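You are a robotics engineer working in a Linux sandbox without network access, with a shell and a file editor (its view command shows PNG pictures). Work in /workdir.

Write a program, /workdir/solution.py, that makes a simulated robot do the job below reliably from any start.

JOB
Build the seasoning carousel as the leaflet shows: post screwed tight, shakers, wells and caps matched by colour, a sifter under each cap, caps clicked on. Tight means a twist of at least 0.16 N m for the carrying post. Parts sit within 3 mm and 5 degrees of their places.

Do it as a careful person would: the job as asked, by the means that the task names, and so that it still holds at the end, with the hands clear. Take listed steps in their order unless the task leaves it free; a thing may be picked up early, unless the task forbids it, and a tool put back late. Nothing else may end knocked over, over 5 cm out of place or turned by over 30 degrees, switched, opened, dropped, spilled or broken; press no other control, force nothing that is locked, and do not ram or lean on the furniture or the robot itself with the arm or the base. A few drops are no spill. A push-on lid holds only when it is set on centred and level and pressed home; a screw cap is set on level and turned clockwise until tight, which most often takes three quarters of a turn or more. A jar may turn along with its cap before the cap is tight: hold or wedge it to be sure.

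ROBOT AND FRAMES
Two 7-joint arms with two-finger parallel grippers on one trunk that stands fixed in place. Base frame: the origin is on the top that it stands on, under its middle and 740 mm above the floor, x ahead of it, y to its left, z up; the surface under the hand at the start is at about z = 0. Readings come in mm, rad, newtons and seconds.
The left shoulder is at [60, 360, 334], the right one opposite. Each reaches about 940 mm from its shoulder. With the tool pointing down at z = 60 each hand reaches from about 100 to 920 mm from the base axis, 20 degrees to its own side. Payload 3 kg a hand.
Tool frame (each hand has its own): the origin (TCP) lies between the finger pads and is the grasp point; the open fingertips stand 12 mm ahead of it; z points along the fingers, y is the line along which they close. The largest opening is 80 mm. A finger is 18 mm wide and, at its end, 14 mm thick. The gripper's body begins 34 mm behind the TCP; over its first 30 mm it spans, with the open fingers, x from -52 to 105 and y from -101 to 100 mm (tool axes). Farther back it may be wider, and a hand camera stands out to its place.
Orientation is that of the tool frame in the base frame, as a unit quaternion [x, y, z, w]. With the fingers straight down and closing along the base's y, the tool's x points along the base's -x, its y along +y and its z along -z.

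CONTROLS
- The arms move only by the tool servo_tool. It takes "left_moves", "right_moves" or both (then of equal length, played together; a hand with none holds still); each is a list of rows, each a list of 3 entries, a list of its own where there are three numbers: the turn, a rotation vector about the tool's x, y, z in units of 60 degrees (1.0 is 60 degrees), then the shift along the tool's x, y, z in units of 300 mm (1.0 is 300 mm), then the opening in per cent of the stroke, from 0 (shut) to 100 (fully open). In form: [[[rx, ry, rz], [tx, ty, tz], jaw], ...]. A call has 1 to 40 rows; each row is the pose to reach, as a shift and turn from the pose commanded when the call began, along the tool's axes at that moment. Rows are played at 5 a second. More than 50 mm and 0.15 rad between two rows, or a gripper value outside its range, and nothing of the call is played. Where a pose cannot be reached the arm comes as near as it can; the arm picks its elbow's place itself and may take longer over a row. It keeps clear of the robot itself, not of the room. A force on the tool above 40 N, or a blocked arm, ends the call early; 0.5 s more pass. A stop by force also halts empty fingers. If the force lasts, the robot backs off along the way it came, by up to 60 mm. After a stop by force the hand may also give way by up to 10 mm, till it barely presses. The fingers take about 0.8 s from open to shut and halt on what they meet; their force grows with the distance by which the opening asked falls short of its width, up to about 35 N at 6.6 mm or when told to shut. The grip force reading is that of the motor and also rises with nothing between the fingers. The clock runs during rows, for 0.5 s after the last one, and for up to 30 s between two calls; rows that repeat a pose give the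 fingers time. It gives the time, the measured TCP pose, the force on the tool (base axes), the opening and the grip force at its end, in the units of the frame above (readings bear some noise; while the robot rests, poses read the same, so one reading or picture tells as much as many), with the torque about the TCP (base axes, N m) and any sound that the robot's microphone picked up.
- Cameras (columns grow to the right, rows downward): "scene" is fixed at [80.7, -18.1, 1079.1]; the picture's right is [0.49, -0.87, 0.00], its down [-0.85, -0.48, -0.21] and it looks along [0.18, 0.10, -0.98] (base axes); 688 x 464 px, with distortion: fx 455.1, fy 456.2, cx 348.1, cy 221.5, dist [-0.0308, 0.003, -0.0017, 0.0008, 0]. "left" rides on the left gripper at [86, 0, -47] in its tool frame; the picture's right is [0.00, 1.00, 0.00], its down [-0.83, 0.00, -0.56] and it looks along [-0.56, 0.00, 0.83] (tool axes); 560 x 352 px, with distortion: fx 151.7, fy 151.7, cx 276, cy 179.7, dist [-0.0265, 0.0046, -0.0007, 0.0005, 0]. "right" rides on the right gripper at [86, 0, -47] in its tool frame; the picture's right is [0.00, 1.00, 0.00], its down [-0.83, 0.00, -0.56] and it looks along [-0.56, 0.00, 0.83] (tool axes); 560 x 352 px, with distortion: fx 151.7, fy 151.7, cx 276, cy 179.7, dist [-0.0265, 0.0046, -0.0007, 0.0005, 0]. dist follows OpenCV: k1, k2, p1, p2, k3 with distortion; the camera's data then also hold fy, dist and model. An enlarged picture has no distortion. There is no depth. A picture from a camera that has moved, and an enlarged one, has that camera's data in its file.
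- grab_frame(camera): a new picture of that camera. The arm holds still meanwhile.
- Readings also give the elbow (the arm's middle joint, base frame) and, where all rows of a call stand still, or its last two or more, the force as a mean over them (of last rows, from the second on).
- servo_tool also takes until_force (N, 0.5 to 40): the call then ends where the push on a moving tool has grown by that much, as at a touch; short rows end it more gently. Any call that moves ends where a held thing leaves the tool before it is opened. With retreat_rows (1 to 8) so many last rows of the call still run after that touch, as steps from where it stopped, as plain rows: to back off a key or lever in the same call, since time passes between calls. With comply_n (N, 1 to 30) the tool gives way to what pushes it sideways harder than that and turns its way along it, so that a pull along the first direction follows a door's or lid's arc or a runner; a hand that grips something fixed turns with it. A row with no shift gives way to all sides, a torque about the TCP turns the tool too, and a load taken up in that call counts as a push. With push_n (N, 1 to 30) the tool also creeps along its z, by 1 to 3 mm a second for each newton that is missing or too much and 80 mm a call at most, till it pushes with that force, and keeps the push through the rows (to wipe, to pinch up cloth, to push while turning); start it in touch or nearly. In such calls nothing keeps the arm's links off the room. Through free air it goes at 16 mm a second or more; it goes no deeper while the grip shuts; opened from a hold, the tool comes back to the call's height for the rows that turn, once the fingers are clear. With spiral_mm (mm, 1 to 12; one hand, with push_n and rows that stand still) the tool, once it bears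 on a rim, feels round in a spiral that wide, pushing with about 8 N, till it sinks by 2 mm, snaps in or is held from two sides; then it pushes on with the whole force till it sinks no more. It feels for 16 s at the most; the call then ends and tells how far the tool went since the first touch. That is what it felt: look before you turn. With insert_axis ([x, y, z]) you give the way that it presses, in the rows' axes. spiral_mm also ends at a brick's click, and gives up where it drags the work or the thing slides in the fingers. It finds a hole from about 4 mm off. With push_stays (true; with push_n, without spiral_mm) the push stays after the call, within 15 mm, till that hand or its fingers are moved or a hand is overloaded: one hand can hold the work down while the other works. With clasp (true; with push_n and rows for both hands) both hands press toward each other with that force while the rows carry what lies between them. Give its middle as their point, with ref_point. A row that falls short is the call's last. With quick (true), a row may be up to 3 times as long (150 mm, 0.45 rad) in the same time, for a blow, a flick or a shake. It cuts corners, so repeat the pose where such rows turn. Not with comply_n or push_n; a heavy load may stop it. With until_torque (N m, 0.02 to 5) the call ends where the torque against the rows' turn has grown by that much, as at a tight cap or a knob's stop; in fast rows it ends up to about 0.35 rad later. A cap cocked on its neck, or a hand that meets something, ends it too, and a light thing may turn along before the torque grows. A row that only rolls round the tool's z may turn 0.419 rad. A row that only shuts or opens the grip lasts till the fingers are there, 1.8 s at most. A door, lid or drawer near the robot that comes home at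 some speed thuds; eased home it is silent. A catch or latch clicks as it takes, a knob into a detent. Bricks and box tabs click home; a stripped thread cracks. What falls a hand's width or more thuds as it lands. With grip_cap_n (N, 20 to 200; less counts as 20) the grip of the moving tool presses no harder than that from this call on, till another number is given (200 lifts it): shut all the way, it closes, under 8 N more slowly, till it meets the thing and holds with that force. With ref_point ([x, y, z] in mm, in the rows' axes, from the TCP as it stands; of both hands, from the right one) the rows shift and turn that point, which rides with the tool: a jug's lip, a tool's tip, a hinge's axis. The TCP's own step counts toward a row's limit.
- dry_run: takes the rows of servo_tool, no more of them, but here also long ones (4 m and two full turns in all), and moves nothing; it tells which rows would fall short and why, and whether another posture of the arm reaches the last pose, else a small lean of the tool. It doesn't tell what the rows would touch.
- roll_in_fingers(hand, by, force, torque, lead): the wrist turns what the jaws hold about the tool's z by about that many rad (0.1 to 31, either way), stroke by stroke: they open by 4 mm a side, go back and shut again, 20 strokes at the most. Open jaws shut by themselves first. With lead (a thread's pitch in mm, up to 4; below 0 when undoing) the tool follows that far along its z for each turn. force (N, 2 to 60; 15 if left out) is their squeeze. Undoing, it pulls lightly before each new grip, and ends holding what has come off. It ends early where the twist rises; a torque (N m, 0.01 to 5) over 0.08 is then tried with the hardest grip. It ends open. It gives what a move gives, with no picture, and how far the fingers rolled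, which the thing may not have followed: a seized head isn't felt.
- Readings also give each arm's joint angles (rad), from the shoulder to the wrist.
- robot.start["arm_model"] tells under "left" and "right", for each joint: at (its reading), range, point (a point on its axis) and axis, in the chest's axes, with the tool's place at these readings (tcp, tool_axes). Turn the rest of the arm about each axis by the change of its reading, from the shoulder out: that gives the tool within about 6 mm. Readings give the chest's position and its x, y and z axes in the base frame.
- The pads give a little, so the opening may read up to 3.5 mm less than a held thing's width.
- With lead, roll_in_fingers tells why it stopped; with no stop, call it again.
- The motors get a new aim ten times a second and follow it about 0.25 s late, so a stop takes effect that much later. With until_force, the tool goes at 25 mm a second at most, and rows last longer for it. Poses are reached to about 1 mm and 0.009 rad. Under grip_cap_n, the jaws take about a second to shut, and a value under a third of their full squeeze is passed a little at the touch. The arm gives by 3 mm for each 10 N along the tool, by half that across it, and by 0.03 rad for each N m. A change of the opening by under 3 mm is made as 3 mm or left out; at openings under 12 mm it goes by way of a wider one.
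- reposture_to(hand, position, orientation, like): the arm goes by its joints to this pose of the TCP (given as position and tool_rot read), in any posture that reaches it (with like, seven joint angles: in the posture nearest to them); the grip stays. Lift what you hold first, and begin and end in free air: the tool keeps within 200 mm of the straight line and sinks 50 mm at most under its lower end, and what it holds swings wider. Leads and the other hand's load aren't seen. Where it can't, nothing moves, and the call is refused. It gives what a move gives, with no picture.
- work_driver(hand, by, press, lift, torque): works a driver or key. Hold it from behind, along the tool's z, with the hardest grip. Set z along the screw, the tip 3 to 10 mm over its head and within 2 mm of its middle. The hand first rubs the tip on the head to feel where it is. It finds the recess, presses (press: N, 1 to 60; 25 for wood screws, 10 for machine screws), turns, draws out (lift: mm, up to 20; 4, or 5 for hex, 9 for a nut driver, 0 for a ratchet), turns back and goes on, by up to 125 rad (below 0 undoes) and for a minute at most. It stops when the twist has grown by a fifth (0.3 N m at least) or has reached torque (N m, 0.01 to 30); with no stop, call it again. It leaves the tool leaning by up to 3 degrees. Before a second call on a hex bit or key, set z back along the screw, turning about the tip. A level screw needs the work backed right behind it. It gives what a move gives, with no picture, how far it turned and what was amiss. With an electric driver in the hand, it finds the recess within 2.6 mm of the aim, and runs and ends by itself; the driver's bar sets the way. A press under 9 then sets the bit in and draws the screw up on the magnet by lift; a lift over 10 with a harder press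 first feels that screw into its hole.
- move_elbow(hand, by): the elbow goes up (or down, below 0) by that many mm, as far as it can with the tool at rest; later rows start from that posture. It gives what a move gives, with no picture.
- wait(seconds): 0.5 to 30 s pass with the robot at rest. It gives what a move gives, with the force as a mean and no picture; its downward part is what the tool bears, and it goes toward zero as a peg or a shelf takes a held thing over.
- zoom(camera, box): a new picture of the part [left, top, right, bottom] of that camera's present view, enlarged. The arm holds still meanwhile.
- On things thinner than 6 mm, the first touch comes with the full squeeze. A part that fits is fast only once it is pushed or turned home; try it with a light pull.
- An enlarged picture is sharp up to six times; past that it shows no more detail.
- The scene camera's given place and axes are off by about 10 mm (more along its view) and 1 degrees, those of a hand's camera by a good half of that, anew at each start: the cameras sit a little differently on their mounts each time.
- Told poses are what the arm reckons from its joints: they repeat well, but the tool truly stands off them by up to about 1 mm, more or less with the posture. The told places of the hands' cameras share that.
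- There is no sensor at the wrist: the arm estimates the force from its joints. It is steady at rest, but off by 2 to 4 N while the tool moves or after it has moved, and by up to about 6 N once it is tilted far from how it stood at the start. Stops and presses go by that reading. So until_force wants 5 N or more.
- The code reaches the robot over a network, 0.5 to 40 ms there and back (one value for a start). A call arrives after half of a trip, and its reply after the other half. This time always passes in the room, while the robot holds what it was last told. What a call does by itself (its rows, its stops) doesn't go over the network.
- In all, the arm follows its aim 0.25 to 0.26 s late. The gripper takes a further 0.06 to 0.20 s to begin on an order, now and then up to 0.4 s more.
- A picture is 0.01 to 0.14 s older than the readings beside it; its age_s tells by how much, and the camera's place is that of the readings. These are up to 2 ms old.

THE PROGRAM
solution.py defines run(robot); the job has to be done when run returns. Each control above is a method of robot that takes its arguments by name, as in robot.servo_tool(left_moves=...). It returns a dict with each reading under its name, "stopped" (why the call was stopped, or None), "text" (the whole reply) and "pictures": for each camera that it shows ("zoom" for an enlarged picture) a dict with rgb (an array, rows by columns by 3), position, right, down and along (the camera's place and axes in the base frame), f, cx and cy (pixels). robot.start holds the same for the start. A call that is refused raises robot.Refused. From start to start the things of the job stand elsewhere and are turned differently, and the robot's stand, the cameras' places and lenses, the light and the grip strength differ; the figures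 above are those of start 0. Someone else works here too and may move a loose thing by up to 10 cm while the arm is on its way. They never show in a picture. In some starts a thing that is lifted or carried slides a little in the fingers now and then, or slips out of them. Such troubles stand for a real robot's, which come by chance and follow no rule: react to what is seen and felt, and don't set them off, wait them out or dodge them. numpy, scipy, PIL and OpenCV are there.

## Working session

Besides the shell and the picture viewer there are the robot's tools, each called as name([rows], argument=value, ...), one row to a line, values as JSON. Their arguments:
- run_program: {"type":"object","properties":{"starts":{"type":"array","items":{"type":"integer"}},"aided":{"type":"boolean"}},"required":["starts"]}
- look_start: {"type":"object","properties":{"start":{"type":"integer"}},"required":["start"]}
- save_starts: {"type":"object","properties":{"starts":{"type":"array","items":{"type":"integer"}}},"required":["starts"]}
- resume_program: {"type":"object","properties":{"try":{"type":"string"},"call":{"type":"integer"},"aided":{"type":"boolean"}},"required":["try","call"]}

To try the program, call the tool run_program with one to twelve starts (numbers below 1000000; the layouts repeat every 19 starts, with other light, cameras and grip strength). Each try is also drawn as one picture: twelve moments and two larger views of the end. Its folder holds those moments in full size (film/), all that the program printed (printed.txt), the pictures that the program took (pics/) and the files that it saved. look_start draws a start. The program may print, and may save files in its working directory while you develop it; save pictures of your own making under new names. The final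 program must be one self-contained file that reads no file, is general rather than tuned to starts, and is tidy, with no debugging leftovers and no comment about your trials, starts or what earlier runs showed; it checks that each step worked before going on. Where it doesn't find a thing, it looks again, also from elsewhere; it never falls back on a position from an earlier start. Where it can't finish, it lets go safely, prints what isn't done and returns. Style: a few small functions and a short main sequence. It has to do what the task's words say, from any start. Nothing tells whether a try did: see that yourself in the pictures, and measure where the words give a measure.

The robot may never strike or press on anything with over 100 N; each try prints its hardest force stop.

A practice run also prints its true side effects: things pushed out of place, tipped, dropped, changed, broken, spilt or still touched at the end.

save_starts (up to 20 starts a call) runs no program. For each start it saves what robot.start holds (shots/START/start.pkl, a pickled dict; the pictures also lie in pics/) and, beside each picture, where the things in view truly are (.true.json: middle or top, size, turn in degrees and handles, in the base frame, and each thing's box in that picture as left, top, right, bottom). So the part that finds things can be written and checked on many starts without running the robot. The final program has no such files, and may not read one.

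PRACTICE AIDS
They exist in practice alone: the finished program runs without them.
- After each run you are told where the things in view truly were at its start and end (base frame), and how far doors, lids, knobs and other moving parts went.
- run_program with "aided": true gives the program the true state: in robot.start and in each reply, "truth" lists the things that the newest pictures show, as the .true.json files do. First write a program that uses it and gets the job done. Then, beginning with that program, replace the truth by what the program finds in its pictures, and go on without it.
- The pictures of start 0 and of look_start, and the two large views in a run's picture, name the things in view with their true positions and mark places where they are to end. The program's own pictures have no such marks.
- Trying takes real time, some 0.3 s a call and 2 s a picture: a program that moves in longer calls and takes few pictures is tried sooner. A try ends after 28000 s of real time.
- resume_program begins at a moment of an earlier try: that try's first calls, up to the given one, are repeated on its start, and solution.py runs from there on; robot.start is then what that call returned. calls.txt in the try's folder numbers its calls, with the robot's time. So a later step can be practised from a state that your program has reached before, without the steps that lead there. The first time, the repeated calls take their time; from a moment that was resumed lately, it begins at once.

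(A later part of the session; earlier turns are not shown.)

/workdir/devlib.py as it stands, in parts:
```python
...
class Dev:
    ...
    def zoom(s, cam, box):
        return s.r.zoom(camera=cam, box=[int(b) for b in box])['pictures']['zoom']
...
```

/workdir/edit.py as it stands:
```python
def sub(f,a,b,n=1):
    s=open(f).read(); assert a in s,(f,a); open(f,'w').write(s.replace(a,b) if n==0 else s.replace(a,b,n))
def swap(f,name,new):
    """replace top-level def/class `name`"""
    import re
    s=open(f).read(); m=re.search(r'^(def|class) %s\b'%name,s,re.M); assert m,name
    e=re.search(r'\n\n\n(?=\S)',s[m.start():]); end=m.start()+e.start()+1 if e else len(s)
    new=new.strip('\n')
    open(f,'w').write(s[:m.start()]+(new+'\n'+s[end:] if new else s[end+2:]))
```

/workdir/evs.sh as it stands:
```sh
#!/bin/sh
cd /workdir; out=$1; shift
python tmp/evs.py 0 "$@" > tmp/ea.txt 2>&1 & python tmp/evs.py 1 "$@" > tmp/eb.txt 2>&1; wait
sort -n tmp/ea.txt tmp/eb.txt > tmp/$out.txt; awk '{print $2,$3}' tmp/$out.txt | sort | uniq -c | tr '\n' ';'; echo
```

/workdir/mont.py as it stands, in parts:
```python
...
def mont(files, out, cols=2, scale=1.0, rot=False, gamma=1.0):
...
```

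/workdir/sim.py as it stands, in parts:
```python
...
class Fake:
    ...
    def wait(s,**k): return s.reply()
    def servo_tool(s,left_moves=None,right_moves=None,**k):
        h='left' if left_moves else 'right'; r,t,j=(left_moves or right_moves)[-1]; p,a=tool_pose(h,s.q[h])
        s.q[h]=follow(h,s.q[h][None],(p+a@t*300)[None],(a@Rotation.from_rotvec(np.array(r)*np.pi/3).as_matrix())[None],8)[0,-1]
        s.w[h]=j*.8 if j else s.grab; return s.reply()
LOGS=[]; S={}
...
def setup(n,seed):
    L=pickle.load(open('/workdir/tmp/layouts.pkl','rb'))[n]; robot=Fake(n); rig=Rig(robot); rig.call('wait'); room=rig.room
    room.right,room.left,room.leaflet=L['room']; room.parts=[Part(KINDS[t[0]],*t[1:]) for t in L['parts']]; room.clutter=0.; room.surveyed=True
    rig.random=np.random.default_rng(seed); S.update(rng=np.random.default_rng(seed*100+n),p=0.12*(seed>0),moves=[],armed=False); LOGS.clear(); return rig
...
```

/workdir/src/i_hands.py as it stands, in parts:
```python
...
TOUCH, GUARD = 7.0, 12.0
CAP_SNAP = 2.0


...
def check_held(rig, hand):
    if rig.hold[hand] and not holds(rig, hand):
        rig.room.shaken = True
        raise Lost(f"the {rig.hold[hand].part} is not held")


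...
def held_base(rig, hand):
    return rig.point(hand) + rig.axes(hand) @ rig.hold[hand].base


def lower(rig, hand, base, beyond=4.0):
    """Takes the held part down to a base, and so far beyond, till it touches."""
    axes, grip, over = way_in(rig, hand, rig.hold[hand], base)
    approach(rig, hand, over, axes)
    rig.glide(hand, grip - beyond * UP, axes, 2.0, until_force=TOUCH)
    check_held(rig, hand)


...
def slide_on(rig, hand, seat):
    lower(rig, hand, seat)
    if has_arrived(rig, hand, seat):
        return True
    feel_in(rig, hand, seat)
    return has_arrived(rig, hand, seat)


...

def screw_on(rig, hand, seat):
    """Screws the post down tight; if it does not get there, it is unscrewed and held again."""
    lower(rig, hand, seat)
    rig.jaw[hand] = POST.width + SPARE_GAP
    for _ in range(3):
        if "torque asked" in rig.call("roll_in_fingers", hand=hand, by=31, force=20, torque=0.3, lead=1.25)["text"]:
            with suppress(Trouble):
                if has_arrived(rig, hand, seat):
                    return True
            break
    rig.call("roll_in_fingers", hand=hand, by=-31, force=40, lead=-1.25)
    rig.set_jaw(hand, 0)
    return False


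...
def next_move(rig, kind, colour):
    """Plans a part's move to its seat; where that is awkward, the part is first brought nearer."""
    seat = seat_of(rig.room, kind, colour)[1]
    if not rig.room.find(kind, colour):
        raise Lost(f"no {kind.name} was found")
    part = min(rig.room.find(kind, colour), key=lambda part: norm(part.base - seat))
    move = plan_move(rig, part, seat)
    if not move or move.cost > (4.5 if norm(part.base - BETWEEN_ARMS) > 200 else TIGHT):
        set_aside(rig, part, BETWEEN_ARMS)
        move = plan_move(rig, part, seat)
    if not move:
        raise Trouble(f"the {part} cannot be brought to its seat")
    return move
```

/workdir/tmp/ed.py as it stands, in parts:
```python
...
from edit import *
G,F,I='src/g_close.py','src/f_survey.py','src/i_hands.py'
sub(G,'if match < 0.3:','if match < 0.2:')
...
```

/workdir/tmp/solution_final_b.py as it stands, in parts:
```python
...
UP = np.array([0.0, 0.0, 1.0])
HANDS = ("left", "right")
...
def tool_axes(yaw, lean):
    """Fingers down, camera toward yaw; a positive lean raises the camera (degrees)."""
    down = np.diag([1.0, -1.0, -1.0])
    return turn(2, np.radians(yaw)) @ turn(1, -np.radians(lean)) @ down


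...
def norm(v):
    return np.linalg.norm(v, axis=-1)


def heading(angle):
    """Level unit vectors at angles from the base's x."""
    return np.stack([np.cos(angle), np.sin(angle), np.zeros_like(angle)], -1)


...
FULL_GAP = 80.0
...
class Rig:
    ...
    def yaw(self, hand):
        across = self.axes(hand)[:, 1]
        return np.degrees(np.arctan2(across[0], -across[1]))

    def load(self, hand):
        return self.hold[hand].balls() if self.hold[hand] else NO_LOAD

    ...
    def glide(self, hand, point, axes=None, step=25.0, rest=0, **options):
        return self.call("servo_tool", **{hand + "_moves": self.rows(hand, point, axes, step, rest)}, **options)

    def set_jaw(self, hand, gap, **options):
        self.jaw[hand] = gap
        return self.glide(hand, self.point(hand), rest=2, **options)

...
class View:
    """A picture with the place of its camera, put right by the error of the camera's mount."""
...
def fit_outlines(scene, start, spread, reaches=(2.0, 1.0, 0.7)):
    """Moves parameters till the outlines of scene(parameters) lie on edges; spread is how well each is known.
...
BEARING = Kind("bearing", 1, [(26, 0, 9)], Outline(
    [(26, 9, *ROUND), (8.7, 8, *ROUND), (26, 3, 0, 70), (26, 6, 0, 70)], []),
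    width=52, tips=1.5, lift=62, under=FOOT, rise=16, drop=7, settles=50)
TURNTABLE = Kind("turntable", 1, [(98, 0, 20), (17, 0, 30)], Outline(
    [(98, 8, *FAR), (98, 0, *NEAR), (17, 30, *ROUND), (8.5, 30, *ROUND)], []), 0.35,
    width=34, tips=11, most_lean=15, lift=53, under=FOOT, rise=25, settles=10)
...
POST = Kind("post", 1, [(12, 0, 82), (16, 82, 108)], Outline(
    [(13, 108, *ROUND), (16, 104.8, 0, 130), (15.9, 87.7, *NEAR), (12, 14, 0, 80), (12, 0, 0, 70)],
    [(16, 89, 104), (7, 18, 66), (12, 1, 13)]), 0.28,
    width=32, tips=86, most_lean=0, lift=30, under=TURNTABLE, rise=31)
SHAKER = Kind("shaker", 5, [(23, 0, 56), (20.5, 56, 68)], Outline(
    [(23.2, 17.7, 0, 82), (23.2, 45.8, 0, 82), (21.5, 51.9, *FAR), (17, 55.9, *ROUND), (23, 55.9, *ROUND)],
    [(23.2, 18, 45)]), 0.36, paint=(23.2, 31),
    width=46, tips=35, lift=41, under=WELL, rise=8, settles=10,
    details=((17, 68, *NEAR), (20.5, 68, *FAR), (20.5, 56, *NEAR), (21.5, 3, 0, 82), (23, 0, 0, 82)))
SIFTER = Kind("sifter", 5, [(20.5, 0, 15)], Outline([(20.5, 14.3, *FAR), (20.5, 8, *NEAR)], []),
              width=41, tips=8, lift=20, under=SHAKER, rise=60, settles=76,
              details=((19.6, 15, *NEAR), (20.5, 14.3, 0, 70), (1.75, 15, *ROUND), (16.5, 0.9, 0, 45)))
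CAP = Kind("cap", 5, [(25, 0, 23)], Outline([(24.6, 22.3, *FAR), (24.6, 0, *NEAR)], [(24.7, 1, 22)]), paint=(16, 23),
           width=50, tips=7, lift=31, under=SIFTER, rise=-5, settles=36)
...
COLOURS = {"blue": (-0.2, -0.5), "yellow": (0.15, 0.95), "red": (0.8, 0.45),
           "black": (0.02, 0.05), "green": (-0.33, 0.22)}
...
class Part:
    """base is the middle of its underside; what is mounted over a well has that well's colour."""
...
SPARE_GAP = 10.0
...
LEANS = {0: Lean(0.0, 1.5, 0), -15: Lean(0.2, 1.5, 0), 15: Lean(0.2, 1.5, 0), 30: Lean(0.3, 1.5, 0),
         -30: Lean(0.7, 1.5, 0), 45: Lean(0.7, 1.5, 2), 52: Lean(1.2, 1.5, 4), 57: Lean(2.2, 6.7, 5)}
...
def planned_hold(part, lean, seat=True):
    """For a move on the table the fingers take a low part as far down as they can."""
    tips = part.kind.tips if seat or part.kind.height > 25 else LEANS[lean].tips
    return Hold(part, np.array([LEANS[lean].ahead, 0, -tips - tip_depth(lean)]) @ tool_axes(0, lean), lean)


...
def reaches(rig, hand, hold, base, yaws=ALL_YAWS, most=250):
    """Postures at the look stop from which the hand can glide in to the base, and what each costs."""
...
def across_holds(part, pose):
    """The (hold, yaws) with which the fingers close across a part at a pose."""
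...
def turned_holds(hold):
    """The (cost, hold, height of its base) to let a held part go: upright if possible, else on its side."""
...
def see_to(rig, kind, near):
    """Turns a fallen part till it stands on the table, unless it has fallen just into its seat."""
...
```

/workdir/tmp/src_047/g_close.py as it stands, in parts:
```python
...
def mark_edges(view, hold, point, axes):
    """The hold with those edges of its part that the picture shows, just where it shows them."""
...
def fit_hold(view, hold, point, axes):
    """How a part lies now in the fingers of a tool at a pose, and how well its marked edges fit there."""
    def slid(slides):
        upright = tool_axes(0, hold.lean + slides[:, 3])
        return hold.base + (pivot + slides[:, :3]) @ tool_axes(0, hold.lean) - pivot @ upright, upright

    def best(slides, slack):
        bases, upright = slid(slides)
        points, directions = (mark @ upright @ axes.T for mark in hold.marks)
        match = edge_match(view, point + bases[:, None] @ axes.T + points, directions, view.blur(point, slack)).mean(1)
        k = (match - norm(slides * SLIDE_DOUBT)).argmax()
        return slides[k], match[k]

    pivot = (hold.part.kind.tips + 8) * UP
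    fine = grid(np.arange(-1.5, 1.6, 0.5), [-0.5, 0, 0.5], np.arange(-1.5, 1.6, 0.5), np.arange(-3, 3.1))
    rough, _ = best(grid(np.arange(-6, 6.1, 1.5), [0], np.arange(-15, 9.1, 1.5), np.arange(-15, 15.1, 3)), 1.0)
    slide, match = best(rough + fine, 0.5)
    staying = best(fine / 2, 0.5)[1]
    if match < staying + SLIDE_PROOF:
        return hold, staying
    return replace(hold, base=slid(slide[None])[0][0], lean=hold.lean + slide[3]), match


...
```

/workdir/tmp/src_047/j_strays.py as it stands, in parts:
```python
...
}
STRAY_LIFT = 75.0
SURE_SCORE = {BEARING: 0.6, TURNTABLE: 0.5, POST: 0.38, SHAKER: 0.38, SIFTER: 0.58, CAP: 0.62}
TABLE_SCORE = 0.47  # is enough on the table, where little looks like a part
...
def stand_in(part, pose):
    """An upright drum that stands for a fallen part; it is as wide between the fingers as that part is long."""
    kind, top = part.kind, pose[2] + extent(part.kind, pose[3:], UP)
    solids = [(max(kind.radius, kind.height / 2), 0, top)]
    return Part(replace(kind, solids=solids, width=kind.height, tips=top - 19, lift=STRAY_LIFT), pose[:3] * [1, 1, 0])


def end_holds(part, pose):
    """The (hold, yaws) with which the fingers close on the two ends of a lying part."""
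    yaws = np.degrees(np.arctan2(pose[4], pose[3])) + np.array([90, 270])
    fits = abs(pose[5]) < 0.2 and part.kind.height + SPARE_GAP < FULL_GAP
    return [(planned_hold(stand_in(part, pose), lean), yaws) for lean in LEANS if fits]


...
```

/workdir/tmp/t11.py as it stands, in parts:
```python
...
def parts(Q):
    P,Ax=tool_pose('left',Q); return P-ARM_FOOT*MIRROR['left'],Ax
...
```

```bash
cd /workdir && grep -h -i "hold post" runs/04[57]*/log.txt runs/028*/log.txt | cut -c1-150 | head -50; f=runs/047_start166/log.txt; n=$(grep -n -i "hold post" $f | head -1 | cut -d: -f1); sed -n "$((n-3)),$((n+10))p" $f | cut -c1-330; cat > solution.py <<'P'
def run(robot):
    print(robot.start["text"][-900:])
    print({k: robot.start.get(k) for k in ("stopped", "left_width", "right_width", "left_position", "right_position", "left_ft_force", "right_ft_force")})
    robot.zoom(camera="right", box=[200, 130, 360, 330])
    r = robot.roll_in_fingers(hand="right", by=31, force=20, torque=0.3, lead=1.25)
    print(r["time_s"], r["right_position"], r["right_width"], r["text"][-500:])
    robot.zoom(camera="right", box=[200, 130, 360, 330])
P
```

```text
 239   353  hold post [0. 0. 0. 0.] at [ 300.5 -209.   161. ] q 0.80 #29 
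 245   484  hold post [-0.5  0.  -7.   0. ] at [ 300.4 -210.    55.3] q 0.75 #30 
 201   297  hold post [0. 0. 0. 0.] at [301.6 188.8 161.1] q 0.74 #23 
 207   413  hold post [0. 0. 0. 0.] at [299.6 190.3  56.7] q 0.80 #24 
 371   628  hold post [0. 0. 0. 0.] at [299.6  40.4 161.1] q 0.81 #37 
 377   748  hold post [0. 0. 0. 0.] at [301.2  40.5  56.6] q 0.77 #38 
 260   402  hold post [0. 0. 0. 0.] at [301.6 188.9 161.6] q 0.82 #33 
 266   521  hold post [0. 0. 0. 0.] at [300.8 190.5  57.9] q 0.74 #34 
 308   469  hold post [0. 0. 0. 0.] at [301.1  87.  160.8] q 0.80 #40 
 314   590  hold post [0. 0. 0. 0.] at [300.9  90.1  54.3] q 0.71 #41 
 258   395  hold post [0. 0. 0. 0.] at [301.2 190.1 161. ] q 0.77 #31 
 264   515  hold post [0. 0. 0. 0.] at [300.6 189.3  56. ] q 0.72 #32 
 360   610  hold post [0. 0. 0. 0.] at [300.2 189.7 161. ] q 0.83 #32 
 366   732  hold post [0. 0. 0. 0.] at [299.6 188.8  56.1] q 0.81 #33 
 231   342  hold post [0. 0. 0. 0.] at [301.1  40.  161. ] q 0.77 #28 
 237   464  hold post [0. 0. 0. 0.] at [300.1  38.5  54.8] q 0.81 #29 
 227   344  hold post [0. 0. 0. 0.] at [301.6 189.9 160.4] q 0.82 #28 
 233   468  hold post [ 1.1  0.  -6.5 -1. ] at [300.1 189.9  55.5] q 0.72 #29 
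 231   349  hold post [0. 0. 0. 0.] at [299.6 190.7 161.2] q 0.70 #28 
 237   484  hold post [ 0.   0.  -4.5  0. ] at [299.8 190.2  55.7] q 0.79 #29 
 240   358  hold post [0. 0. 0. 0.] at [299.6  89.7 161.3] q 0.76 #28 
 246   469  hold post [0. 0. 0. 0.] at [300.   89.9  56. ] q 0.85 #29 
 212   332  hold post [0. 0. 0. 0.] at [ 297.3 -111.6  161.4] q 0.78 #24 
 218   455  hold post [0. 0. 0. 0.] at [ 296.3 -111.6   55.1] q 0.83 #25 
 234   354  hold post [0. 0. 0. 0.] at [299.9 188.7 161.2] q 0.78 #29 
 240   483  hold post [0. 0. 0. 0.] at [300.7 187.9  55.9] q 0.77 #30 
 225   336  hold post [0. 0. 0. 0.] at [299.7 190.  161. ] q 0.79 #29 
 231   455  hold post [0. 0. 0. 0.] at [300.1 190.6  56. ] q 0.77 #30 
 200   298  hold post [0. 0. 0. 0.] at [300.2 189.3 161.2] q 0.74 #23 
 206   418  hold post [0. 0. 0. 0.] at [300.7 188.   55.6] q 0.77 #24 
 240   371  hold post [0. 0. 0. 0.] at [299.5 190.8 160.9] q 0.80 #28 
 246   494  hold post [-2.1  0.5 -7.   1. ] at [301.1 189.   55.8] q 0.81 #29 
 199   300  hold post [0. 0. 0. 0.] at [301.2 189.3 161. ] q 0.78 #23 
 205   422  hold post [0. 0. 0. 0.] at [299.9 191.7  55.4] q 0.77 #24 
 200   296  hold post [0. 0. 0. 0.] at [ 298.9 -209.9  161.5] q 0.80 #23 
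 206   407  hold post [0. 0. 0. 0.] at [ 298.3 -209.2   56.8] q 0.83 #24 
 229   346  loc post [ 395.  -336.    -0.1] d [ 0.1 -0.2 -0.1] q 0.67 #25
 233   351 ref post 113 #26
 238   357  loc turntable [299.7  90.1  24.7] d [ 0.5 -0.3 -0.3] q 0.69 #27
 240   358  hold post [0. 0. 0. 0.] at [299.6  89.7 161.3] q 0.76 #28 
 242   366  lower [ 0.1 -0.2  5.3] w 32.0
 243   432     roll_in_fingers right {'by': 31, 'force': 20, 'torque': 0.3, 'lead': 1.25} [300.6  89.8 155.4] F [ 1.2 -2.8  2.8] T [ 0.32  0.03 -0.04] w 49.0 fingers rolled: 20.595 | strokes: 7
 244   468     roll_in_fingers right {'by': 31, 'force': 20, 'torque': 0.3, 'lead': 1.25} [300.8  90.3 154. ] F [ 0.4 -1.   3.2] T [0.02 0.   0.  ] w 49.0 fingers rolled: 4.363 | strokes: 4 | stopped: the twist at the wrist rose to the torque asked for
 246   469  hold post [0. 0. 0. 0.] at [300.   89.9  56. ] q 0.85 #29 
 249   477 STEP 3 shaker blue
 253   481  loc turntable [299.6  91.   24.7] d [-0.4  1.1 -0.3] q 0.54 #30
 253   481 PLAN blue shaker [419. 313.   0.] -> [246.  51.  33.] left -15 cost 1.0 1.4s
 263   498  loc blue shaker [418.2 313.9   0.3] d [-0.8  0.9  0.3] q 0.62 #31
 266   503  loc blue shaker [418.3 314.    0.3] d [0.1 0.1 0.3] q 0.60 #32
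 270   507 ref blue shaker 204 #33
```

resume_program(try="053_start1021", call=265)

```text
start 1021: the program ran to its end; ended at 429 s after 3 calls; force stops 0; side effects: none; picture: runs/054_start1021/film.png
truly, at the start (base frame, mm): thrust bearing middle [322.0, -300.0, 5.0], turned -92.0 degrees; turntable middle [392.0, -127.0, 15.0], turned -74.0 degrees; salt shaker middle [419.0, 314.0, 34.0], turned -125.0 degrees; sifter middle [181.0, 154.0, 8.0], turned -63.0 degrees; sugar shaker middle [423.0, 397.0, 34.0], turned -129.0 degrees; sifter middle [169.0, 220.0, 8.0], turned -90.0 degrees; chilli shaker middle [430.0, 216.0, 34.0], turned -68.0 degrees; sifter middle [153.0, 283.0, 8.0], turned -89.0 degrees; pepper shaker middle [407.0, 479.0, 34.0], turned -103.0 degrees; sifter middle [332.0, 465.0, 8.0], turned -94.0 degrees; cumin shaker middle [337.0, 326.0, 34.0], turned -96.0 degrees; sifter middle [304.0, 556.0, 8.0], turned -90.0 degrees; carrying post middle [395.0, -336.0, 54.0], turned -93.0 degrees; shaker cap middle [122.0, -200.0, 11.0], turned -96.0 degrees; shaker cap middle [207.0, -29.0, 11.0], turned -88.0 degrees; shaker cap middle [135.0, -99.0, 11.0], turned -73.0 degrees
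truly, at the end (base frame, mm): turntable middle [300.0, 90.0, 40.0], turned -37.0 degrees; salt shaker middle [419.0, 314.0, 34.0], turned -125.0 degrees; sugar shaker middle [423.0, 397.0, 34.0], turned -129.0 degrees; sifter middle [169.0, 220.0, 8.0], turned -90.0 degrees; chilli shaker middle [430.0, 216.0, 34.0], turned -68.0 degrees; sifter middle [501.0, 536.0, 8.0], turned 68.0 degrees; pepper shaker middle [407.0, 479.0, 34.0], turned -103.0 degrees; sifter middle [332.0, 465.0, 8.0], turned -94.0 degrees; cumin shaker middle [337.0, 326.0, 34.0], turned -96.0 degrees; sifter middle [304.0, 556.0, 8.0], turned -90.0 degrees; carrying post middle [92.0, 223.0, 14.0], turned -97.0 degrees; shaker cap middle [122.0, -200.0, 11.0], turned -96.0 degrees; shaker cap middle [207.0, -29.0, 11.0], turned -88.0 degrees; shaker cap middle [135.0, -99.0, 11.0], turned -73.0 degrees; shaker cap middle [220.0, -150.0, 11.0], turned -76.0 degrees; carousel foot middle [300.0, 90.0, 34.0], turned -90.0 degrees
7.1]
left_tool_rot: [0.051, 0.998, -0.001, 0.023]
left_ft_force: [-0.4, -1.5, 2.1]
left_ft_torque: [0.21, -0.12, -0.08]
left_width: 80.1
left_gripper_force: 0.0
left_joint angles: [0.094, -1.002, 0.002, 2.201, 0.002, 1.897, -0.005]
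left_elbow: [-160.8, 380.7, 574.0]
right_position: [300.4, 91.7, 183.1]
right_tool_rot: [-0.259, 0.966, -0.003, -0.008]
right_ft_force: [0.4, -0.3, 1.6]
right_ft_torque: [-0.03, -0.04, 0.26]
right_width: 30.7
right_gripper_force: 21.8
right_joint angles: [0.496, 0.148, 0.581, 2.334, -0.113, 0.702, 0.637]
right_elbow: [139.8, -265.1, 636.1]
right joints allow a turn about the tool's z of: [1.396, -4.887]
chest position: [-0.0, 0.1, 333.9]
chest axes: [[1.0, 0.0, 0.0], [0.0, 1.0, 0.0], [0.0, 0.0, 1.0]]
stopped in row 12 (right hand): the force on the tool changed by as much as was asked; the commanded pose now lies on the row's line, as far along as the tool got
{'stopped': "stopped in row 12 (right hand): the force on the tool changed by as much as was asked; the commanded pose now lies on the row's line, as far along as the tool got", 'left_width': 80.1, 'right_width': 30.7, 'left_position': [262.3, 339.9, 587.1], 'right_position': [300.4, 91.7, 183.1], 'left_ft_force': [-0.4, -1.5, 2.1], 'right_ft_force': [0.4, -0.3, 1.6]}
429.4 [299.4, 91.6, 179.6] 0.0 9.4, 91.6, 179.6]
right_tool_rot: [0.966, -0.26, -0.004, 0.01]
right_ft_force: [-1.0, -0.6, 1.0]
right_mean force: [-1.03, -0.66, 1.04]
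right_ft_torque: [-0.04, -0.19, 0.35]
right_width: 0.0
right_gripper_force: 0.2
right_joint angles: [0.309, 0.183, 0.77, 2.332, -0.192, 0.707, -1.396]
right_elbow: [153.0, -270.1, 634.1]
chest position: [-0.0, 0.1, 333.9]
chest axes: [[1.0, 0.0, 0.0], [0.0, 1.0, 0.0], [0.0, 0.0, 1.0]]
heard: thud
fingers rolled: 1.047
strokes: 1
stopped: the grip shut on nothing
```

```bash
cd /workdir && cp tmp/solution_final_b.py solution.py; ls runs/054*/pics | tail -4; cat tmp/evs.py | head -70
```

```text
305_zoom.json
305_zoom.png
307_zoom.json
307_zoom.png
"""evs.py half [kinds|indices]: rehearse standing fallen parts up"""
import sys; A=sys.argv[1:]; sys.argv=['x']
exec(open('/workdir/sim.py').read().split("if __name__")[0])
if os.environ.get('PATCH'): exec(open(os.environ['PATCH']).read())
cases=pickle.load(open('/workdir/tmp/cases.pkl','rb')); C={}
def measure_stray(rig,kind,near): return C['pose'],[]
def paint_of(*a): return np.array(COLOURS[C['colour']])
_grasp=grasp
def grasp(rig,hand,hold,*a,**k):
    rig.robot.grab=hold.part.kind.width; C['how'].append('a' if hold.part.kind in LOOSE_KINDS else 'E' if len(hold.part.kind.solids)==1 and hold.part.kind.solids!=C['kind'].solids else 't'); _grasp(rig,hand,hold,*a,**k)
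_let_go=let_go
def let_go(rig,hand):
    h=rig.hold[hand]
    if C['how'][-1]!='a':
        k=C['kind']; ax=rig.axes(hand)@h.axis() if C['how'][-1]=='t' else rig.axes(hand)[:,1]; mid=held_base(rig,hand)+(k.height/2*ax if C['how'][-1]=='t' else 0)
        t=np.degrees(np.arccos(np.clip(ax[2],-1,1))); ax=UP if t<k.settles+1 else -UP if t>150 else ax*[1,1,0]/norm(ax[:2])
        C['pose']=np.r_[mid[:2],extent(k,ax,-UP),ax]
    _let_go(rig,hand)
half=int(A[0]); sel=[i for i,c in enumerate(cases) if not A[1:] or c['kind'] in A[1:] or str(i) in A[1:]]
for i in sel[half::2] if half<2 else sel:
    c=cases[i]; rig=setup(c['n'],0); rig.room.parts=[Part(KINDS[t[0]],*t[1:]) for t in c['parts']]; kind=KINDS[c['kind']]
    C.update(pose=c['pose'].copy(),colour=c['colour'],how=[],kind=kind); t=time.time(); ok='ok'
    try:
        see_to(rig,kind,c['pose'][:3])
        if not C['how']:
            p=rig.room.parts[-1]
            if not plan_move(rig,p,seat_of(rig.room,kind,c['colour'])[1]): set_aside(rig,p,BETWEEN_ARMS)
    except Trouble as e: ok='FAIL'
    p=c['pose']; print(i,c['kind'],ok,c['why'],'n%d'%c['n'],p[:2].round(),'tilt %.0f yaw %.0f'%(np.degrees(np.arccos(p[5])),np.degrees(np.arctan2(p[4],p[3]))),''.join(C['how']),'%.0fs'%(time.time()-t),'from foot %.0f'%norm(p[:2]-rig.room.parts[0].base[:2]),flush=True)
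```

```bash
cd /workdir && python - <<'P'
import cv2
from mont import mont
mont(['runs/053_start1021/pics/293_zoom.png','runs/053_start1021/pics/300_zoom.png','runs/054_start1021/pics/305_zoom.png'],'tmp/m.png',3,1.2,gamma=0.6)
P
cat runs/053_start1021/pics/293_zoom.json; echo; cat runs/053_start1021/pics/300_zoom.json; echo;  cat runs/054_start1021/pics/305_zoom.json; echo; grep -h -A1 "hold post" runs/04[57]*/log.txt runs/028*/log.txt | grep lower | cut -c1-100; grep -h " hold " runs/04[57]*/log.txt runs/028*/log.txt | grep -v "\[0. 0. 0. 0.\]" | cut -c1-130; sed -n '/^class Hold/,/^$/p' src/*.py; sed -n '/^class Hold/,/^# ---/p' src/e_parts.py | head -50
```

```text
{"position": [316.3, -303.6, 143.8], "right": [0.3801, 0.9249, -0.0037], "down": [0.7636, -0.3116, 0.5656], "along": [0.522, -0.2177, -0.8247], "f": 307.5, "cx": 279.1, "cy": 56.3, "age_s": 0.057}
{"position": [225.5, 47.2, 306.2], "right": [-0.5006, 0.8656, 0.0012], "down": [0.7168, 0.4138, 0.5612], "along": [0.4853, 0.2817, -0.8277], "f": 307.5, "cx": 279.1, "cy": 56.3, "age_s": 0.056}
{"position": [226.9, 49.1, 231.4], "right": [-0.4996, 0.8663, -0.0004], "down": [0.7254, 0.4185, 0.5465], "along": [0.4736, 0.2727, -0.8374], "f": 259.0, "cx": 273.1, "cy": 85.5, "age_s": 0.035}
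 241   359  lower [-0.7 -0.1 12.7] w 32.0
 373   635  lower [ 0.1 -0.6  5.4] w 31.4
 310   477  lower [-0.   1.4  5.1] w 31.9
 260   402  lower [-1.1 -0.5  5.3] w 32.0
 233   356  lower [-0.3 -0.1 10. ] w 31.9
 242   366  lower [ 0.1 -0.2  5.3] w 32.0
 214   339  lower [-0.6  0.1  4.7] w 31.8
 227   344  lower [ 0.5 -0.3  5.4] w 31.3
 202   306  lower [-0.4 -0.3  4.5] w 32.0
 242   378  lower [ 0.1  0.  11.3] w 32.0
 201   308  lower [-0.1  0.5  5.3] w 31.5
 202   303  lower [ 0.3 -0.6  5.6] w 31.7
 245   484  hold post [-0.5  0.  -7.   0. ] at [ 300.4 -210.    55.3] q 0.75 #30 
 830  1443  hold sifter [ 0.8 -0.5 -4.  -1. ] at [364.9 191.4  81.3] q 0.89 #118 
 859  1433  hold blue cap [-0.8  0.  -3.5  3. ] at [224.8  69.3 187.9] q 0.71 #130 
 816  1381  hold yellow cap [-0.3  0.  -3.   1. ] at [306.7 109.  188.2] q 0.80 #124 
 233   468  hold post [ 1.1  0.  -6.5 -1. ] at [300.1 189.9  55.5] q 0.72 #29 
 237   484  hold post [ 0.   0.  -4.5  0. ] at [299.8 190.2  55.7] q 0.79 #29 
 246   494  hold post [-2.1  0.5 -7.   1. ] at [301.1 189.   55.8] q 0.81 #29 
class Hold:
    """A part in the fingers: its base in the tool's frame, the tool's lean, and the part's tilt at that lean."""
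    part: Part
    base: np.ndarray
    lean: float
    tilt: float = 0.0
    marks: tuple = None  # points and directions of the part's edges, from its base

class Hold:
    """A part in the fingers: its base in the tool's frame, the tool's lean, and the part's tilt at that lean."""
    part: Part
    base: np.ndarray
    lean: float
    tilt: float = 0.0
    marks: tuple = None  # points and directions of the part's edges, from its base

    def axis(self):
        return tool_axes(0, self.lean + self.tilt)[2]

    def balls(self):
        rings = []
        for radius, bottom, top in self.part.kind.solids:
            ring = (radius - 9) * heading(np.linspace(0, 2 * np.pi, int(radius / 2.5) + 1)[1:])
            heights = np.linspace(bottom + 4, top - 4, int((top - bottom) / 24) + 1) if top > 24 else [top / 2]
            rings += [ring + height * UP for height in heights]
        centres = np.concatenate(rings) @ tool_axes(0, self.lean + self.tilt) + self.base
        return np.c_[centres, np.full(len(centres), 10.0)]


def paint_of(views, kind, base):
    """The colour of a part's paint ring, as far as the views show it."""
    radius, height = kind.paint
    outward = heading(np.arange(24) * np.pi / 12)
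    points, tones = base + radius * outward + height * UP, []
    for view in views:
        facing = ((view.eye - points) * outward).sum(1) > 0.15 * norm(view.eye - points)
        shown = view.shows(points) & (facing | (kind is not SHAKER))
        tones.append(view.sample(view.tones, view.pixels(points)[None])[0, shown])
    tones = np.concatenate(tones)
    red, green, blue = np.median(tones[np.isfinite(tones[:, 0])], 0) if np.isfinite(tones).any() else np.zeros(3)
    return np.array([red - green, (red + green) / 2 - blue])


def deal_colours(paints, names=tuple(COLOURS)):
    """Gives each paint another of the colours, so that they fit best."""
    misfit = norm(np.reshape(paints, (-1, 1, 2)) - np.reshape([COLOURS[name] for name in names], (-1, 2))) ** 2
    return [names[k] for k in linear_sum_assignment(misfit)[1]]
```

View /workdir/tmp/m.png

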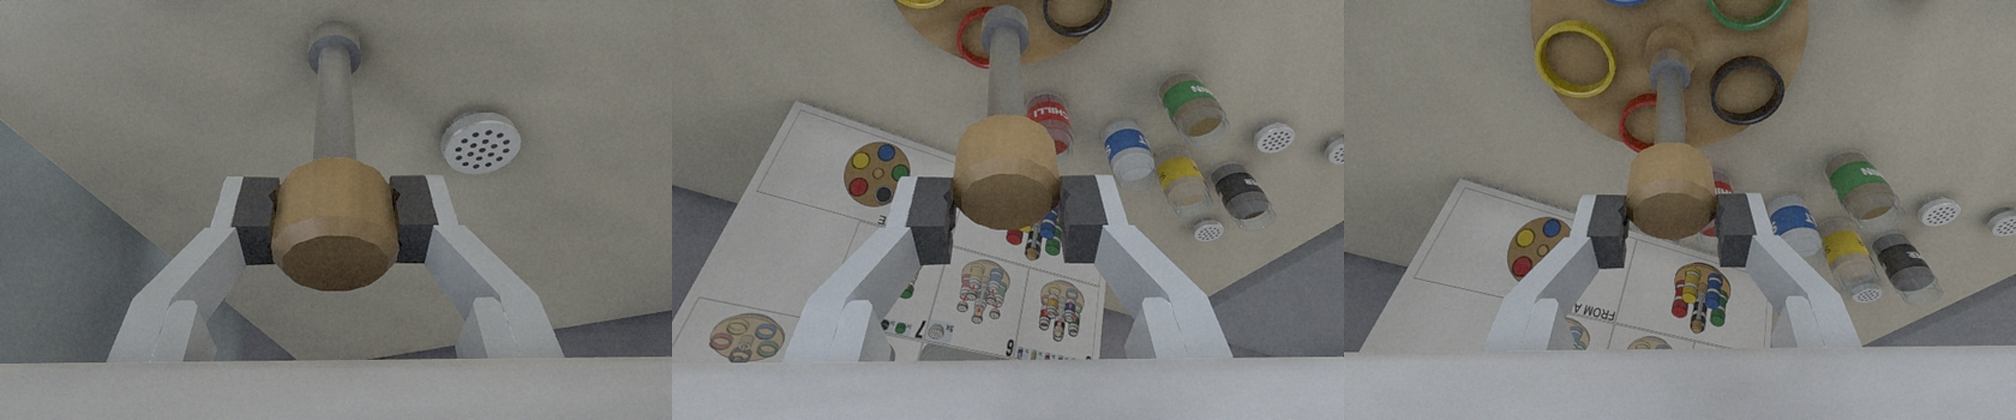

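```bash
cd /workdir && sed -n '/^class View/,/^def /p' src/d_sight.py | head -60; sed -n '/^def photograph/,/^$/p' src/*.py; cat > tmp/c1021.py <<'P'
import sys; sys.argv=['x']
exec(open('/workdir/tmp/evs.py').read().split("half=int")[0])
rig=setup(14,0); room=rig.room
foot=room.parts[0]; print(foot.kind.name,foot.base,room.right,room.left,room.leaflet)
P_=lambda k,x,y,z=0,c='',m=False: Part(k,np.array([x,y,z],float),c,m)
room.parts=[foot,P_(BEARING,300,90,16,'',True),P_(TURNTABLE,300,90,25,'',True)]+[P_(SHAKER,x,y,0,c) for (x,y),c in zip([(419,314),(423,397),(430,216),(407,479),(337,326)],COLOURS)]+[P_(SIFTER,*p) for p in [(480,-285),(169,220),(501,536),(332,465),(304,556)]]+[P_(CAP,x,y,0,c) for (x,y),c in zip([(122,-200),(207,-29),(135,-99),(290,-401),(220,-150)],COLOURS)]
ax=heading(np.radians(np.array(64.)))+0.04*UP; ax/=norm(ax)
pose=np.r_[147,51,14.5,ax]; part=Part(POST,pose[:3]-54*ax)
for hold,yaws in across_holds(part,pose):
    print(hold.lean,round(hold.tilt),yaws.round(),[(round(c,1),round(t.lean)) for c,t,h in turned_holds(hold)],[reaches(rig,h,hold,hold.part.base,yaws)[1].min(initial=np.inf).round(1) for h in HANDS])
C.update(pose=pose.copy(),colour='',how=[],kind=POST); t=time.time()
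try: see_to(rig,POST,pose[:3]); print('ok',C['how'],LOGS,time.time()-t)
except Trouble as e:
    import traceback; traceback.print_exc(); print(C['how'],LOGS,time.time()-t)
P
python tmp/c1021.py
```

```text
class View:
    """A picture with the place of its camera, put right by the error of the camera's mount."""

    def __init__(self, picture, mount):
        self.picture = picture
        self.tones = np.log(picture["rgb"].astype(np.float32) + 12)
        self.cover()
        self.place(mount)

    def place(self, mount):
        told = np.array([self.picture[name] for name in ("right", "down", "along")])
        self.eye = np.array(self.picture["position"]) + mount[:3] @ told
        self.axes = Rotation.from_rotvec(mount[3:]).as_matrix() @ told

    def cover(self, things=(), spared=()):
        """From now on no edges are seen where the things (clouds of points) are, save where the spared ones are."""
        self.slopes, self.bare = {}, np.ones(self.tones.shape[:2] + (1,), np.uint8)
        for value, clouds in enumerate((things, spared)):
            for points in clouds:
                if ((points - self.eye) @ self.axes[2]).min() > 30:
                    cv2.fillConvexPoly(self.bare, cv2.convexHull(self.pixels(points).round().astype(np.int32)), value)

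    def pixels(self, points):
        local = (points - self.eye) @ self.axes.T
        depth = np.maximum(local[..., 2:], 1.0)
        return local[..., :2] / depth * self.picture["f"] + [self.picture["cx"], self.picture["cy"]]

    def scale(self, point):
        """Pixels to the mm at a point."""
        return self.picture["f"] / ((point - self.eye) @ self.axes[2])

    def blur(self, points, slack):
        """The blur that lets edges lie off by a slack (mm) at the points."""
        return np.clip(round(2 * slack * self.scale(points.reshape(-1, 3).mean(0))) / 2, 1, 12)

    def shows(self, points, margin=0.0):
        """Which points lie in the picture by a margin (mm), and above the fingers."""
        local = (points - self.eye) @ self.axes.T
        pixels, edge = self.pixels(points), margin * self.scale(points)[..., None]
        inside = (pixels > edge) & (pixels < self.tones.shape[1::-1] - edge)
        return inside.all(-1) & (local[..., 1] + margin < 0.42 * local[..., 2])

    def sample(self, image, pixels):
        """Values of an image at pixels; not a number outside it."""
        rows = pixels.reshape(-1, pixels.shape[-2], 2).astype(np.float32)
        values = cv2.remap(image, rows, None, cv2.INTER_LINEAR, borderValue=[np.nan] * 4)
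        return values.reshape(pixels.shape[:-1] + image.shape[2:])

    def contrast(self, pixels, normals, blur):
        """The size of a step in colour across and along an edge."""
        if blur not in self.slopes:
            smooth = cv2.GaussianBlur(self.tones, (0, 0), blur)
            x, y = (cv2.Sobel(smooth, -1, *d) * (np.hypot(blur, 1) * 2.5 / 8) for d in ((1, 0), (0, 1)))
            x, y = (2.5 * g - 1.9 * g.mean(2, keepdims=True) for g in (x, y))
            self.slopes[blur] = np.dstack([(x * x).sum(2), (x * y).sum(2), (y * y).sum(2)]) * self.bare
        xx, xy, yy = np.moveaxis(self.sample(self.slopes[blur], pixels), -1, 0)
        across = xx * normals[..., 0] ** 2 + 2 * xy * normals[..., 0] * normals[..., 1] + yy * normals[..., 1] ** 2
        return across, xx + yy - across


def photograph(rig, hand, points):
    """An enlarged picture that takes in the points, placed in the frame of the tool's readings."""
    lens = rig.lens[hand]
    local = ((points - rig.point(hand)) @ rig.axes(hand) - lens.at) @ lens.axes.T
    pixels = np.clip(local[:, :2] / np.maximum(local[:, 2:], 1) * lens.focal + lens.centre, 0, lens.size)
    box = [*np.floor(pixels.min(0)), *np.ceil(pixels.max(0))]
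    rig.call("wait", seconds=0.5)
    picture = rig.call("zoom", camera=hand, box=[int(side) for side in box])["pictures"]["zoom"]
    return View(dict(picture, position=rig.point(hand) + rig.axes(hand) @ lens.at), rig.mount[hand])

foot [299.94  90.08   0.  ] -528.0 692.0 (np.float64(543.9202879769608), np.float64(193.9784028798464), np.float64(0.0400000000000007), 460.0)
0 88 [64.] [(np.float64(0.0), 88), (np.float64(0.0), 88), (np.float64(0.0), 88), (np.float64(5.0), -2)] [np.float64(inf), np.float64(inf)]
-15 88 [64.] [(np.float64(0.0), 73), (np.float64(0.0), 73), (np.float64(0.0), 73), (np.float64(5.0), -17)] [np.float64(inf), np.float64(inf)]
-30 88 [64.] [(np.float64(0.0), 58), (np.float64(0.0), 58), (np.float64(0.0), 58), (np.float64(5.0), -32)] [np.float64(inf), np.float64(inf)]
0 -88 [244.] [(np.float64(5.0), 2)] [np.float64(inf), np.float64(inf)]
15 -88 [244.] [(np.float64(5.0), 17)] [np.float64(inf), np.float64(inf)]
30 -88 [244.] [(np.float64(0.0), -58), (np.float64(0.0), -58), (np.float64(0.0), -58), (np.float64(5.0), 32)] [np.float64(inf), np.float64(inf)]
45 -88 [244.] [(np.float64(0.0), -43), (np.float64(0.0), -43), (np.float64(0.0), -43), (np.float64(5.0), 47)] [np.float64(inf), np.float64(inf)]
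52 -88 [244.] [(np.float64(0.0), -36), (np.float64(0.0), -36), (np.float64(0.0), -36), (np.float64(5.1), 54)] [np.float64(inf), np.float64(inf)]
57 -88 [244.] [(np.float64(0.0), -31), (np.float64(0.0), -31), (np.float64(0.0), -31), (np.float64(5.2), 59)] [np.float64(inf), np.float64(inf)]
[] [] 0.47807765007019043Traceback (most recent call last):
  File "/workdir/tmp/c1021.py", line 12, in <module>
    try: see_to(rig,POST,pose[:3]); print('ok',C['how'],LOGS,time.time()-t)
         ~~~~~~^^^^^^^^^^^^^^^^^^^
  File "/workdir/src/j_strays.py", line 270, in see_to
    near = turn_over(rig, part, pose)
  File "/workdir/src/j_strays.py", line 234, in turn_over
    clear_round(rig, part, pose)
    ~~~~~~~~~~~^^^^^^^^^^^^^^^^^
  File "/workdir/src/j_strays.py", line 223, in clear_round
    others, fallen = blockers(rig, part, takes), replace(stand_in(part, pose), mounted=True)
                     ~~~~~~~~^^^^^^^^^^^^^^^^^^
  File "/workdir/src/h_plan.py", line 166, in blockers
    raise Trouble(f"the {part} is out of reach")
Trouble: the post is out of reach
```

```bash
cd /workdir && rm -rf tmp/src_053 && cp -r src tmp/src_053 && (./evs.sh post_before post; grep -c . tmp/post_before.txt; grep FAIL tmp/post_before.txt) && python - <<'P'
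from edit import sub, swap
sub('src/g_close.py','''    pivot = (hold.part.kind.tips + 8) * UP
''','''    kind = hold.part.kind
    pivot, sinks = (kind.tips + 8) * UP, np.arange(9, -np.clip(kind.height - kind.tips, 15, 21) - 0.1, -1.5)
''')
sub('src/g_close.py','np.arange(-15, 9.1, 1.5)','sinks')
sub('src/i_hands.py','CAP_SNAP = 2.0\n','CAP_SNAP, POST_THREAD = 2.0, 6.5  # how far over their seats these parts rest before they are fastened\n')
sub('src/i_hands.py','''def screw_on(rig, hand, seat):
    """Screws the post down tight; if it does not get there, it is unscrewed and held again."""
    lower(rig, hand, seat)
''','''def renew_grip(rig, hand):
    """While the thread holds it up, a post that has slid in the fingers is taken where it should be."""
    hold, base, axes = rig.hold[hand], held_base(rig, hand), tool_axes(rig.yaw(hand), 0)
    fresh = replace(planned_hold(hold.part, 0), marks=hold.marks)
    if norm(fresh.base - hold.base) > 5:
        rig.set_jaw(hand, POST.width + SPARE_GAP)
        rig.glide(hand, base - axes @ fresh.base, axes, 5.0, until_force=GUARD)
        rig.set_jaw(hand, 0)
        rig.hold[hand] = fresh
        check_held(rig, hand)


def screw_on(rig, hand, seat):
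    """Screws the post down tight; if it does not get there, it is unscrewed and held again."""
    if not slide_on(rig, hand, seat + POST_THREAD * UP):
        return False
    renew_grip(rig, hand)
''')
swap('src/j_strays.py','end_holds','''def level_holds(part, pose):
    """The (hold, yaws) with which a lying part is moved as it lies: by its two ends, or a post by its shaft."""
    lying, yaws, leans = stand_in(part, pose), np.degrees(np.arctan2(pose[4], pose[3])) + np.array([90, 270]), LEANS
    if part.kind is POST:
        lying.kind, yaws, leans = replace(lying.kind, width=POST_SHAFT, tips=pose[2] - 11), yaws + 90, (0, -15, 15)
    fits = abs(pose[5]) < 0.2 and lying.kind.width + SPARE_GAP < FULL_GAP
    return [(planned_hold(lying, lean), yaws) for lean in leans if fits]
''')
s=open('src/j_strays.py').read().replace('end_holds(','level_holds(').replace('STRAY_LIFT = 75.0\n','STRAY_LIFT, POST_SHAFT = 75.0, 14.0\n'); open('src/j_strays.py','w').write(s)
sub('src/i_hands.py','no {kind.name} was found','no upright {kind.name} was found')
P
diff -r tmp/src_053 src; cat edit.py | head -20; python tmp/c1021.py | tail -3
cat > tmp/h1021.py <<'P'
import sys,json; sys.argv=['x']
exec(open('/workdir/sim.py').read().split("LOGS=[]")[0])
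L=None
def view(f):
    d=json.load(open(f+'.json')); d['rgb']=cv2.imread(f+'.png')[...,::-1]
    right,down,along=(np.array(d[k]) for k in('right','down','along'))
    z=0.83*along-0.56*down; x=-0.56*along-0.83*down; A=Rotation.from_matrix(np.c_[x/norm(x),right,z/norm(z)]).as_matrix()
    return View(d,np.zeros(6)),np.array(d['position'])-A@[86,0,-47],A
v,p,A=view('runs/053_start1021/pics/293_zoom'); print(p)
part=Part(POST,np.array([395.,-336,0])); h=planned_hold(part,0)
b,share=fit_outlines(lambda place:[(v,POST.close_outline,place,UP)],p+A@h.base,[3,3,3],(2,1.2,.8,.6)); print(b,share,p+A@h.base)
h=mark_edges(v,replace(h,base=(b-p)@A),p,A); b0=h.base
for f in ('runs/053_start1021/pics/300_zoom','runs/054_start1021/pics/305_zoom'):
    v,p,A=view(f); h2,m=fit_hold(v,h,p,A); print(p,h2.base-b0,h2.lean,m,p+A@h2.base)
P
python tmp/h1021.py
```

```text
      3 post FAIL;     16 post ok;
19
12 post FAIL None n1 [ 340. -432.] tilt 90 yaw -165  3s from foot 225
33 post FAIL None n3 [193. -33.] tilt 90 yaw -113  4s from foot 249
75 post FAIL part n6 [343. -63.] tilt 90 yaw -155  0s from foot 112
diff -r tmp/src_053/g_close.py src/g_close.py
54c54,55
<     pivot = (hold.part.kind.tips + 8) * UP
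---
>     kind = hold.part.kind
>     pivot, sinks = (kind.tips + 8) * UP, np.arange(9, -np.clip(kind.height - kind.tips, 15, 21) - 0.1, -1.5)
56c57
<     rough, _ = best(grid(np.arange(-6, 6.1, 1.5), [0], np.arange(-15, 9.1, 1.5), np.arange(-15, 15.1, 3)), 1.0)
---
>     rough, _ = best(grid(np.arange(-6, 6.1, 1.5), [0], sinks, np.arange(-15, 15.1, 3)), 1.0)
diff -r tmp/src_053/i_hands.py src/i_hands.py
6c6
< CAP_SNAP = 2.0
---
> CAP_SNAP, POST_THREAD = 2.0, 6.5  # how far over their seats these parts rest before they are fastened
157a158,169
> def renew_grip(rig, hand):
>     """While the thread holds it up, a post that has slid in the fingers is taken where it should be."""
>     hold, base, axes = rig.hold[hand], held_base(rig, hand), tool_axes(rig.yaw(hand), 0)
>     fresh = replace(planned_hold(hold.part, 0), marks=hold.marks)
>     if norm(fresh.base - hold.base) > 5:
>         rig.set_jaw(hand, POST.width + SPARE_GAP)
>         rig.glide(hand, base - axes @ fresh.base, axes, 5.0, until_force=GUARD)
>         rig.set_jaw(hand, 0)
>         rig.hold[hand] = fresh
>         check_held(rig, hand)
> 
> 
160c172,174
<     lower(rig, hand, seat)
---
>     if not slide_on(rig, hand, seat + POST_THREAD * UP):
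>         return False
>     renew_grip(rig, hand)
285c299
<         raise Lost(f"no {kind.name} was found")
---
>         raise Lost(f"no upright {kind.name} was found")
diff -r tmp/src_053/j_strays.py src/j_strays.py
17c17
< STRAY_LIFT = 75.0
---
> STRAY_LIFT, POST_SHAFT = 75.0, 14.0
183,187c183,189
< def end_holds(part, pose):
<     """The (hold, yaws) with which the fingers close on the two ends of a lying part."""
<     yaws = np.degrees(np.arctan2(pose[4], pose[3])) + np.array([90, 270])
<     fits = abs(pose[5]) < 0.2 and part.kind.height + SPARE_GAP < FULL_GAP
<     return [(planned_hold(stand_in(part, pose), lean), yaws) for lean in LEANS if fits]
---
> def level_holds(part, pose):
>     """The (hold, yaws) with which a lying part is moved as it lies: by its two ends, or a post by its shaft."""
>     lying, yaws, leans = stand_in(part, pose), np.degrees(np.arctan2(pose[4], pose[3])) + np.array([90, 270]), LEANS
>     if part.kind is POST:
>         lying.kind, yaws, leans = replace(lying.kind, width=POST_SHAFT, tips=pose[2] - 11), yaws + 90, (0, -15, 15)
>     fits = abs(pose[5]) < 0.2 and lying.kind.width + SPARE_GAP < FULL_GAP
>     return [(planned_hold(lying, lean), yaws) for lean in leans if fits]
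208c210
<     ways += [(hold, yaws, [(6, hold, 0)]) for hold, yaws in end_holds(part, pose)]
---
>     ways += [(hold, yaws, [(6, hold, 0)]) for hold, yaws in level_holds(part, pose)]
222c224
<     takes = [(hand, *way) for way in [*across_holds(part, pose), *end_holds(part, pose)] for hand in HANDS]
---
>     takes = [(hand, *way) for way in [*across_holds(part, pose), *level_holds(part, pose)] for hand in HANDS]
def sub(f,a,b,n=1):
    s=open(f).read(); assert a in s,(f,a); open(f,'w').write(s.replace(a,b) if n==0 else s.replace(a,b,n))
def swap(f,name,new):
    """replace top-level def/class `name`"""
    import re
    s=open(f).read(); m=re.search(r'^(def|class) %s\b'%name,s,re.M); assert m,name
    e=re.search(r'\n\n\n(?=\S)',s[m.start():]); end=m.start()+e.start()+1 if e else len(s)
    new=new.strip('\n')
    open(f,'w').write(s[:m.start()]+(new+'\n'+s[end:] if new else s[end+2:]))
52 -88 [244.] [(np.float64(0.0), -36), (np.float64(0.0), -36), (np.float64(0.0), -36), (np.float64(5.1), 54)] [np.float64(inf), np.float64(inf)]
57 -88 [244.] [(np.float64(0.0), -31), (np.float64(0.0), -31), (np.float64(0.0), -31), (np.float64(5.2), 59)] [np.float64(inf), np.float64(inf)]
ok ['E', 't'] [] 3.1051673889160156
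[ 396.11 -336.58   97.45]
[ 396.24 -337.46   -0.89] 0.16169935231205815 [ 396.66 -337.19   -0.54]
[300.01  90.35 259.39] [-3.78 -0.5  21.44] 2.0 0.7100809541740691 [303.65  91.57 139.61]
[300.78  91.68 183.09] [5.42 0.   6.37] -3.0 0.6285533619734854 [294.66  87.63  78.46]
```

```bash
cd /workdir && cat > solution.py <<'P'
import numpy as np
from scipy.spatial.transform import Rotation
def show(tag, r):
    print(tag, r.get("right_position"), r.get("right_width"), [(t["centre"], t["tilt"]) for t in r.get("truth", []) if "post" in t["name"]])
def run(robot):
    show("start", robot.start)
    show("frame", robot.grab_frame(camera="right"))
    r = robot.servo_tool(right_moves=[[[0, 0, 0], [0, 0, 0], 52]] * 2)
    show("open", r)
    robot.wait(seconds=3)
    show("frame", robot.grab_frame(camera="right"))
P
(./evs.sh post_after post; grep FAIL tmp/post_after.txt)
```

```text
      2 post FAIL;     17 post ok;
33 post FAIL None n3 [193. -33.] tilt 90 yaw -113  3s from foot 249
75 post FAIL part n6 [343. -63.] tilt 90 yaw -155  0s from foot 112
```

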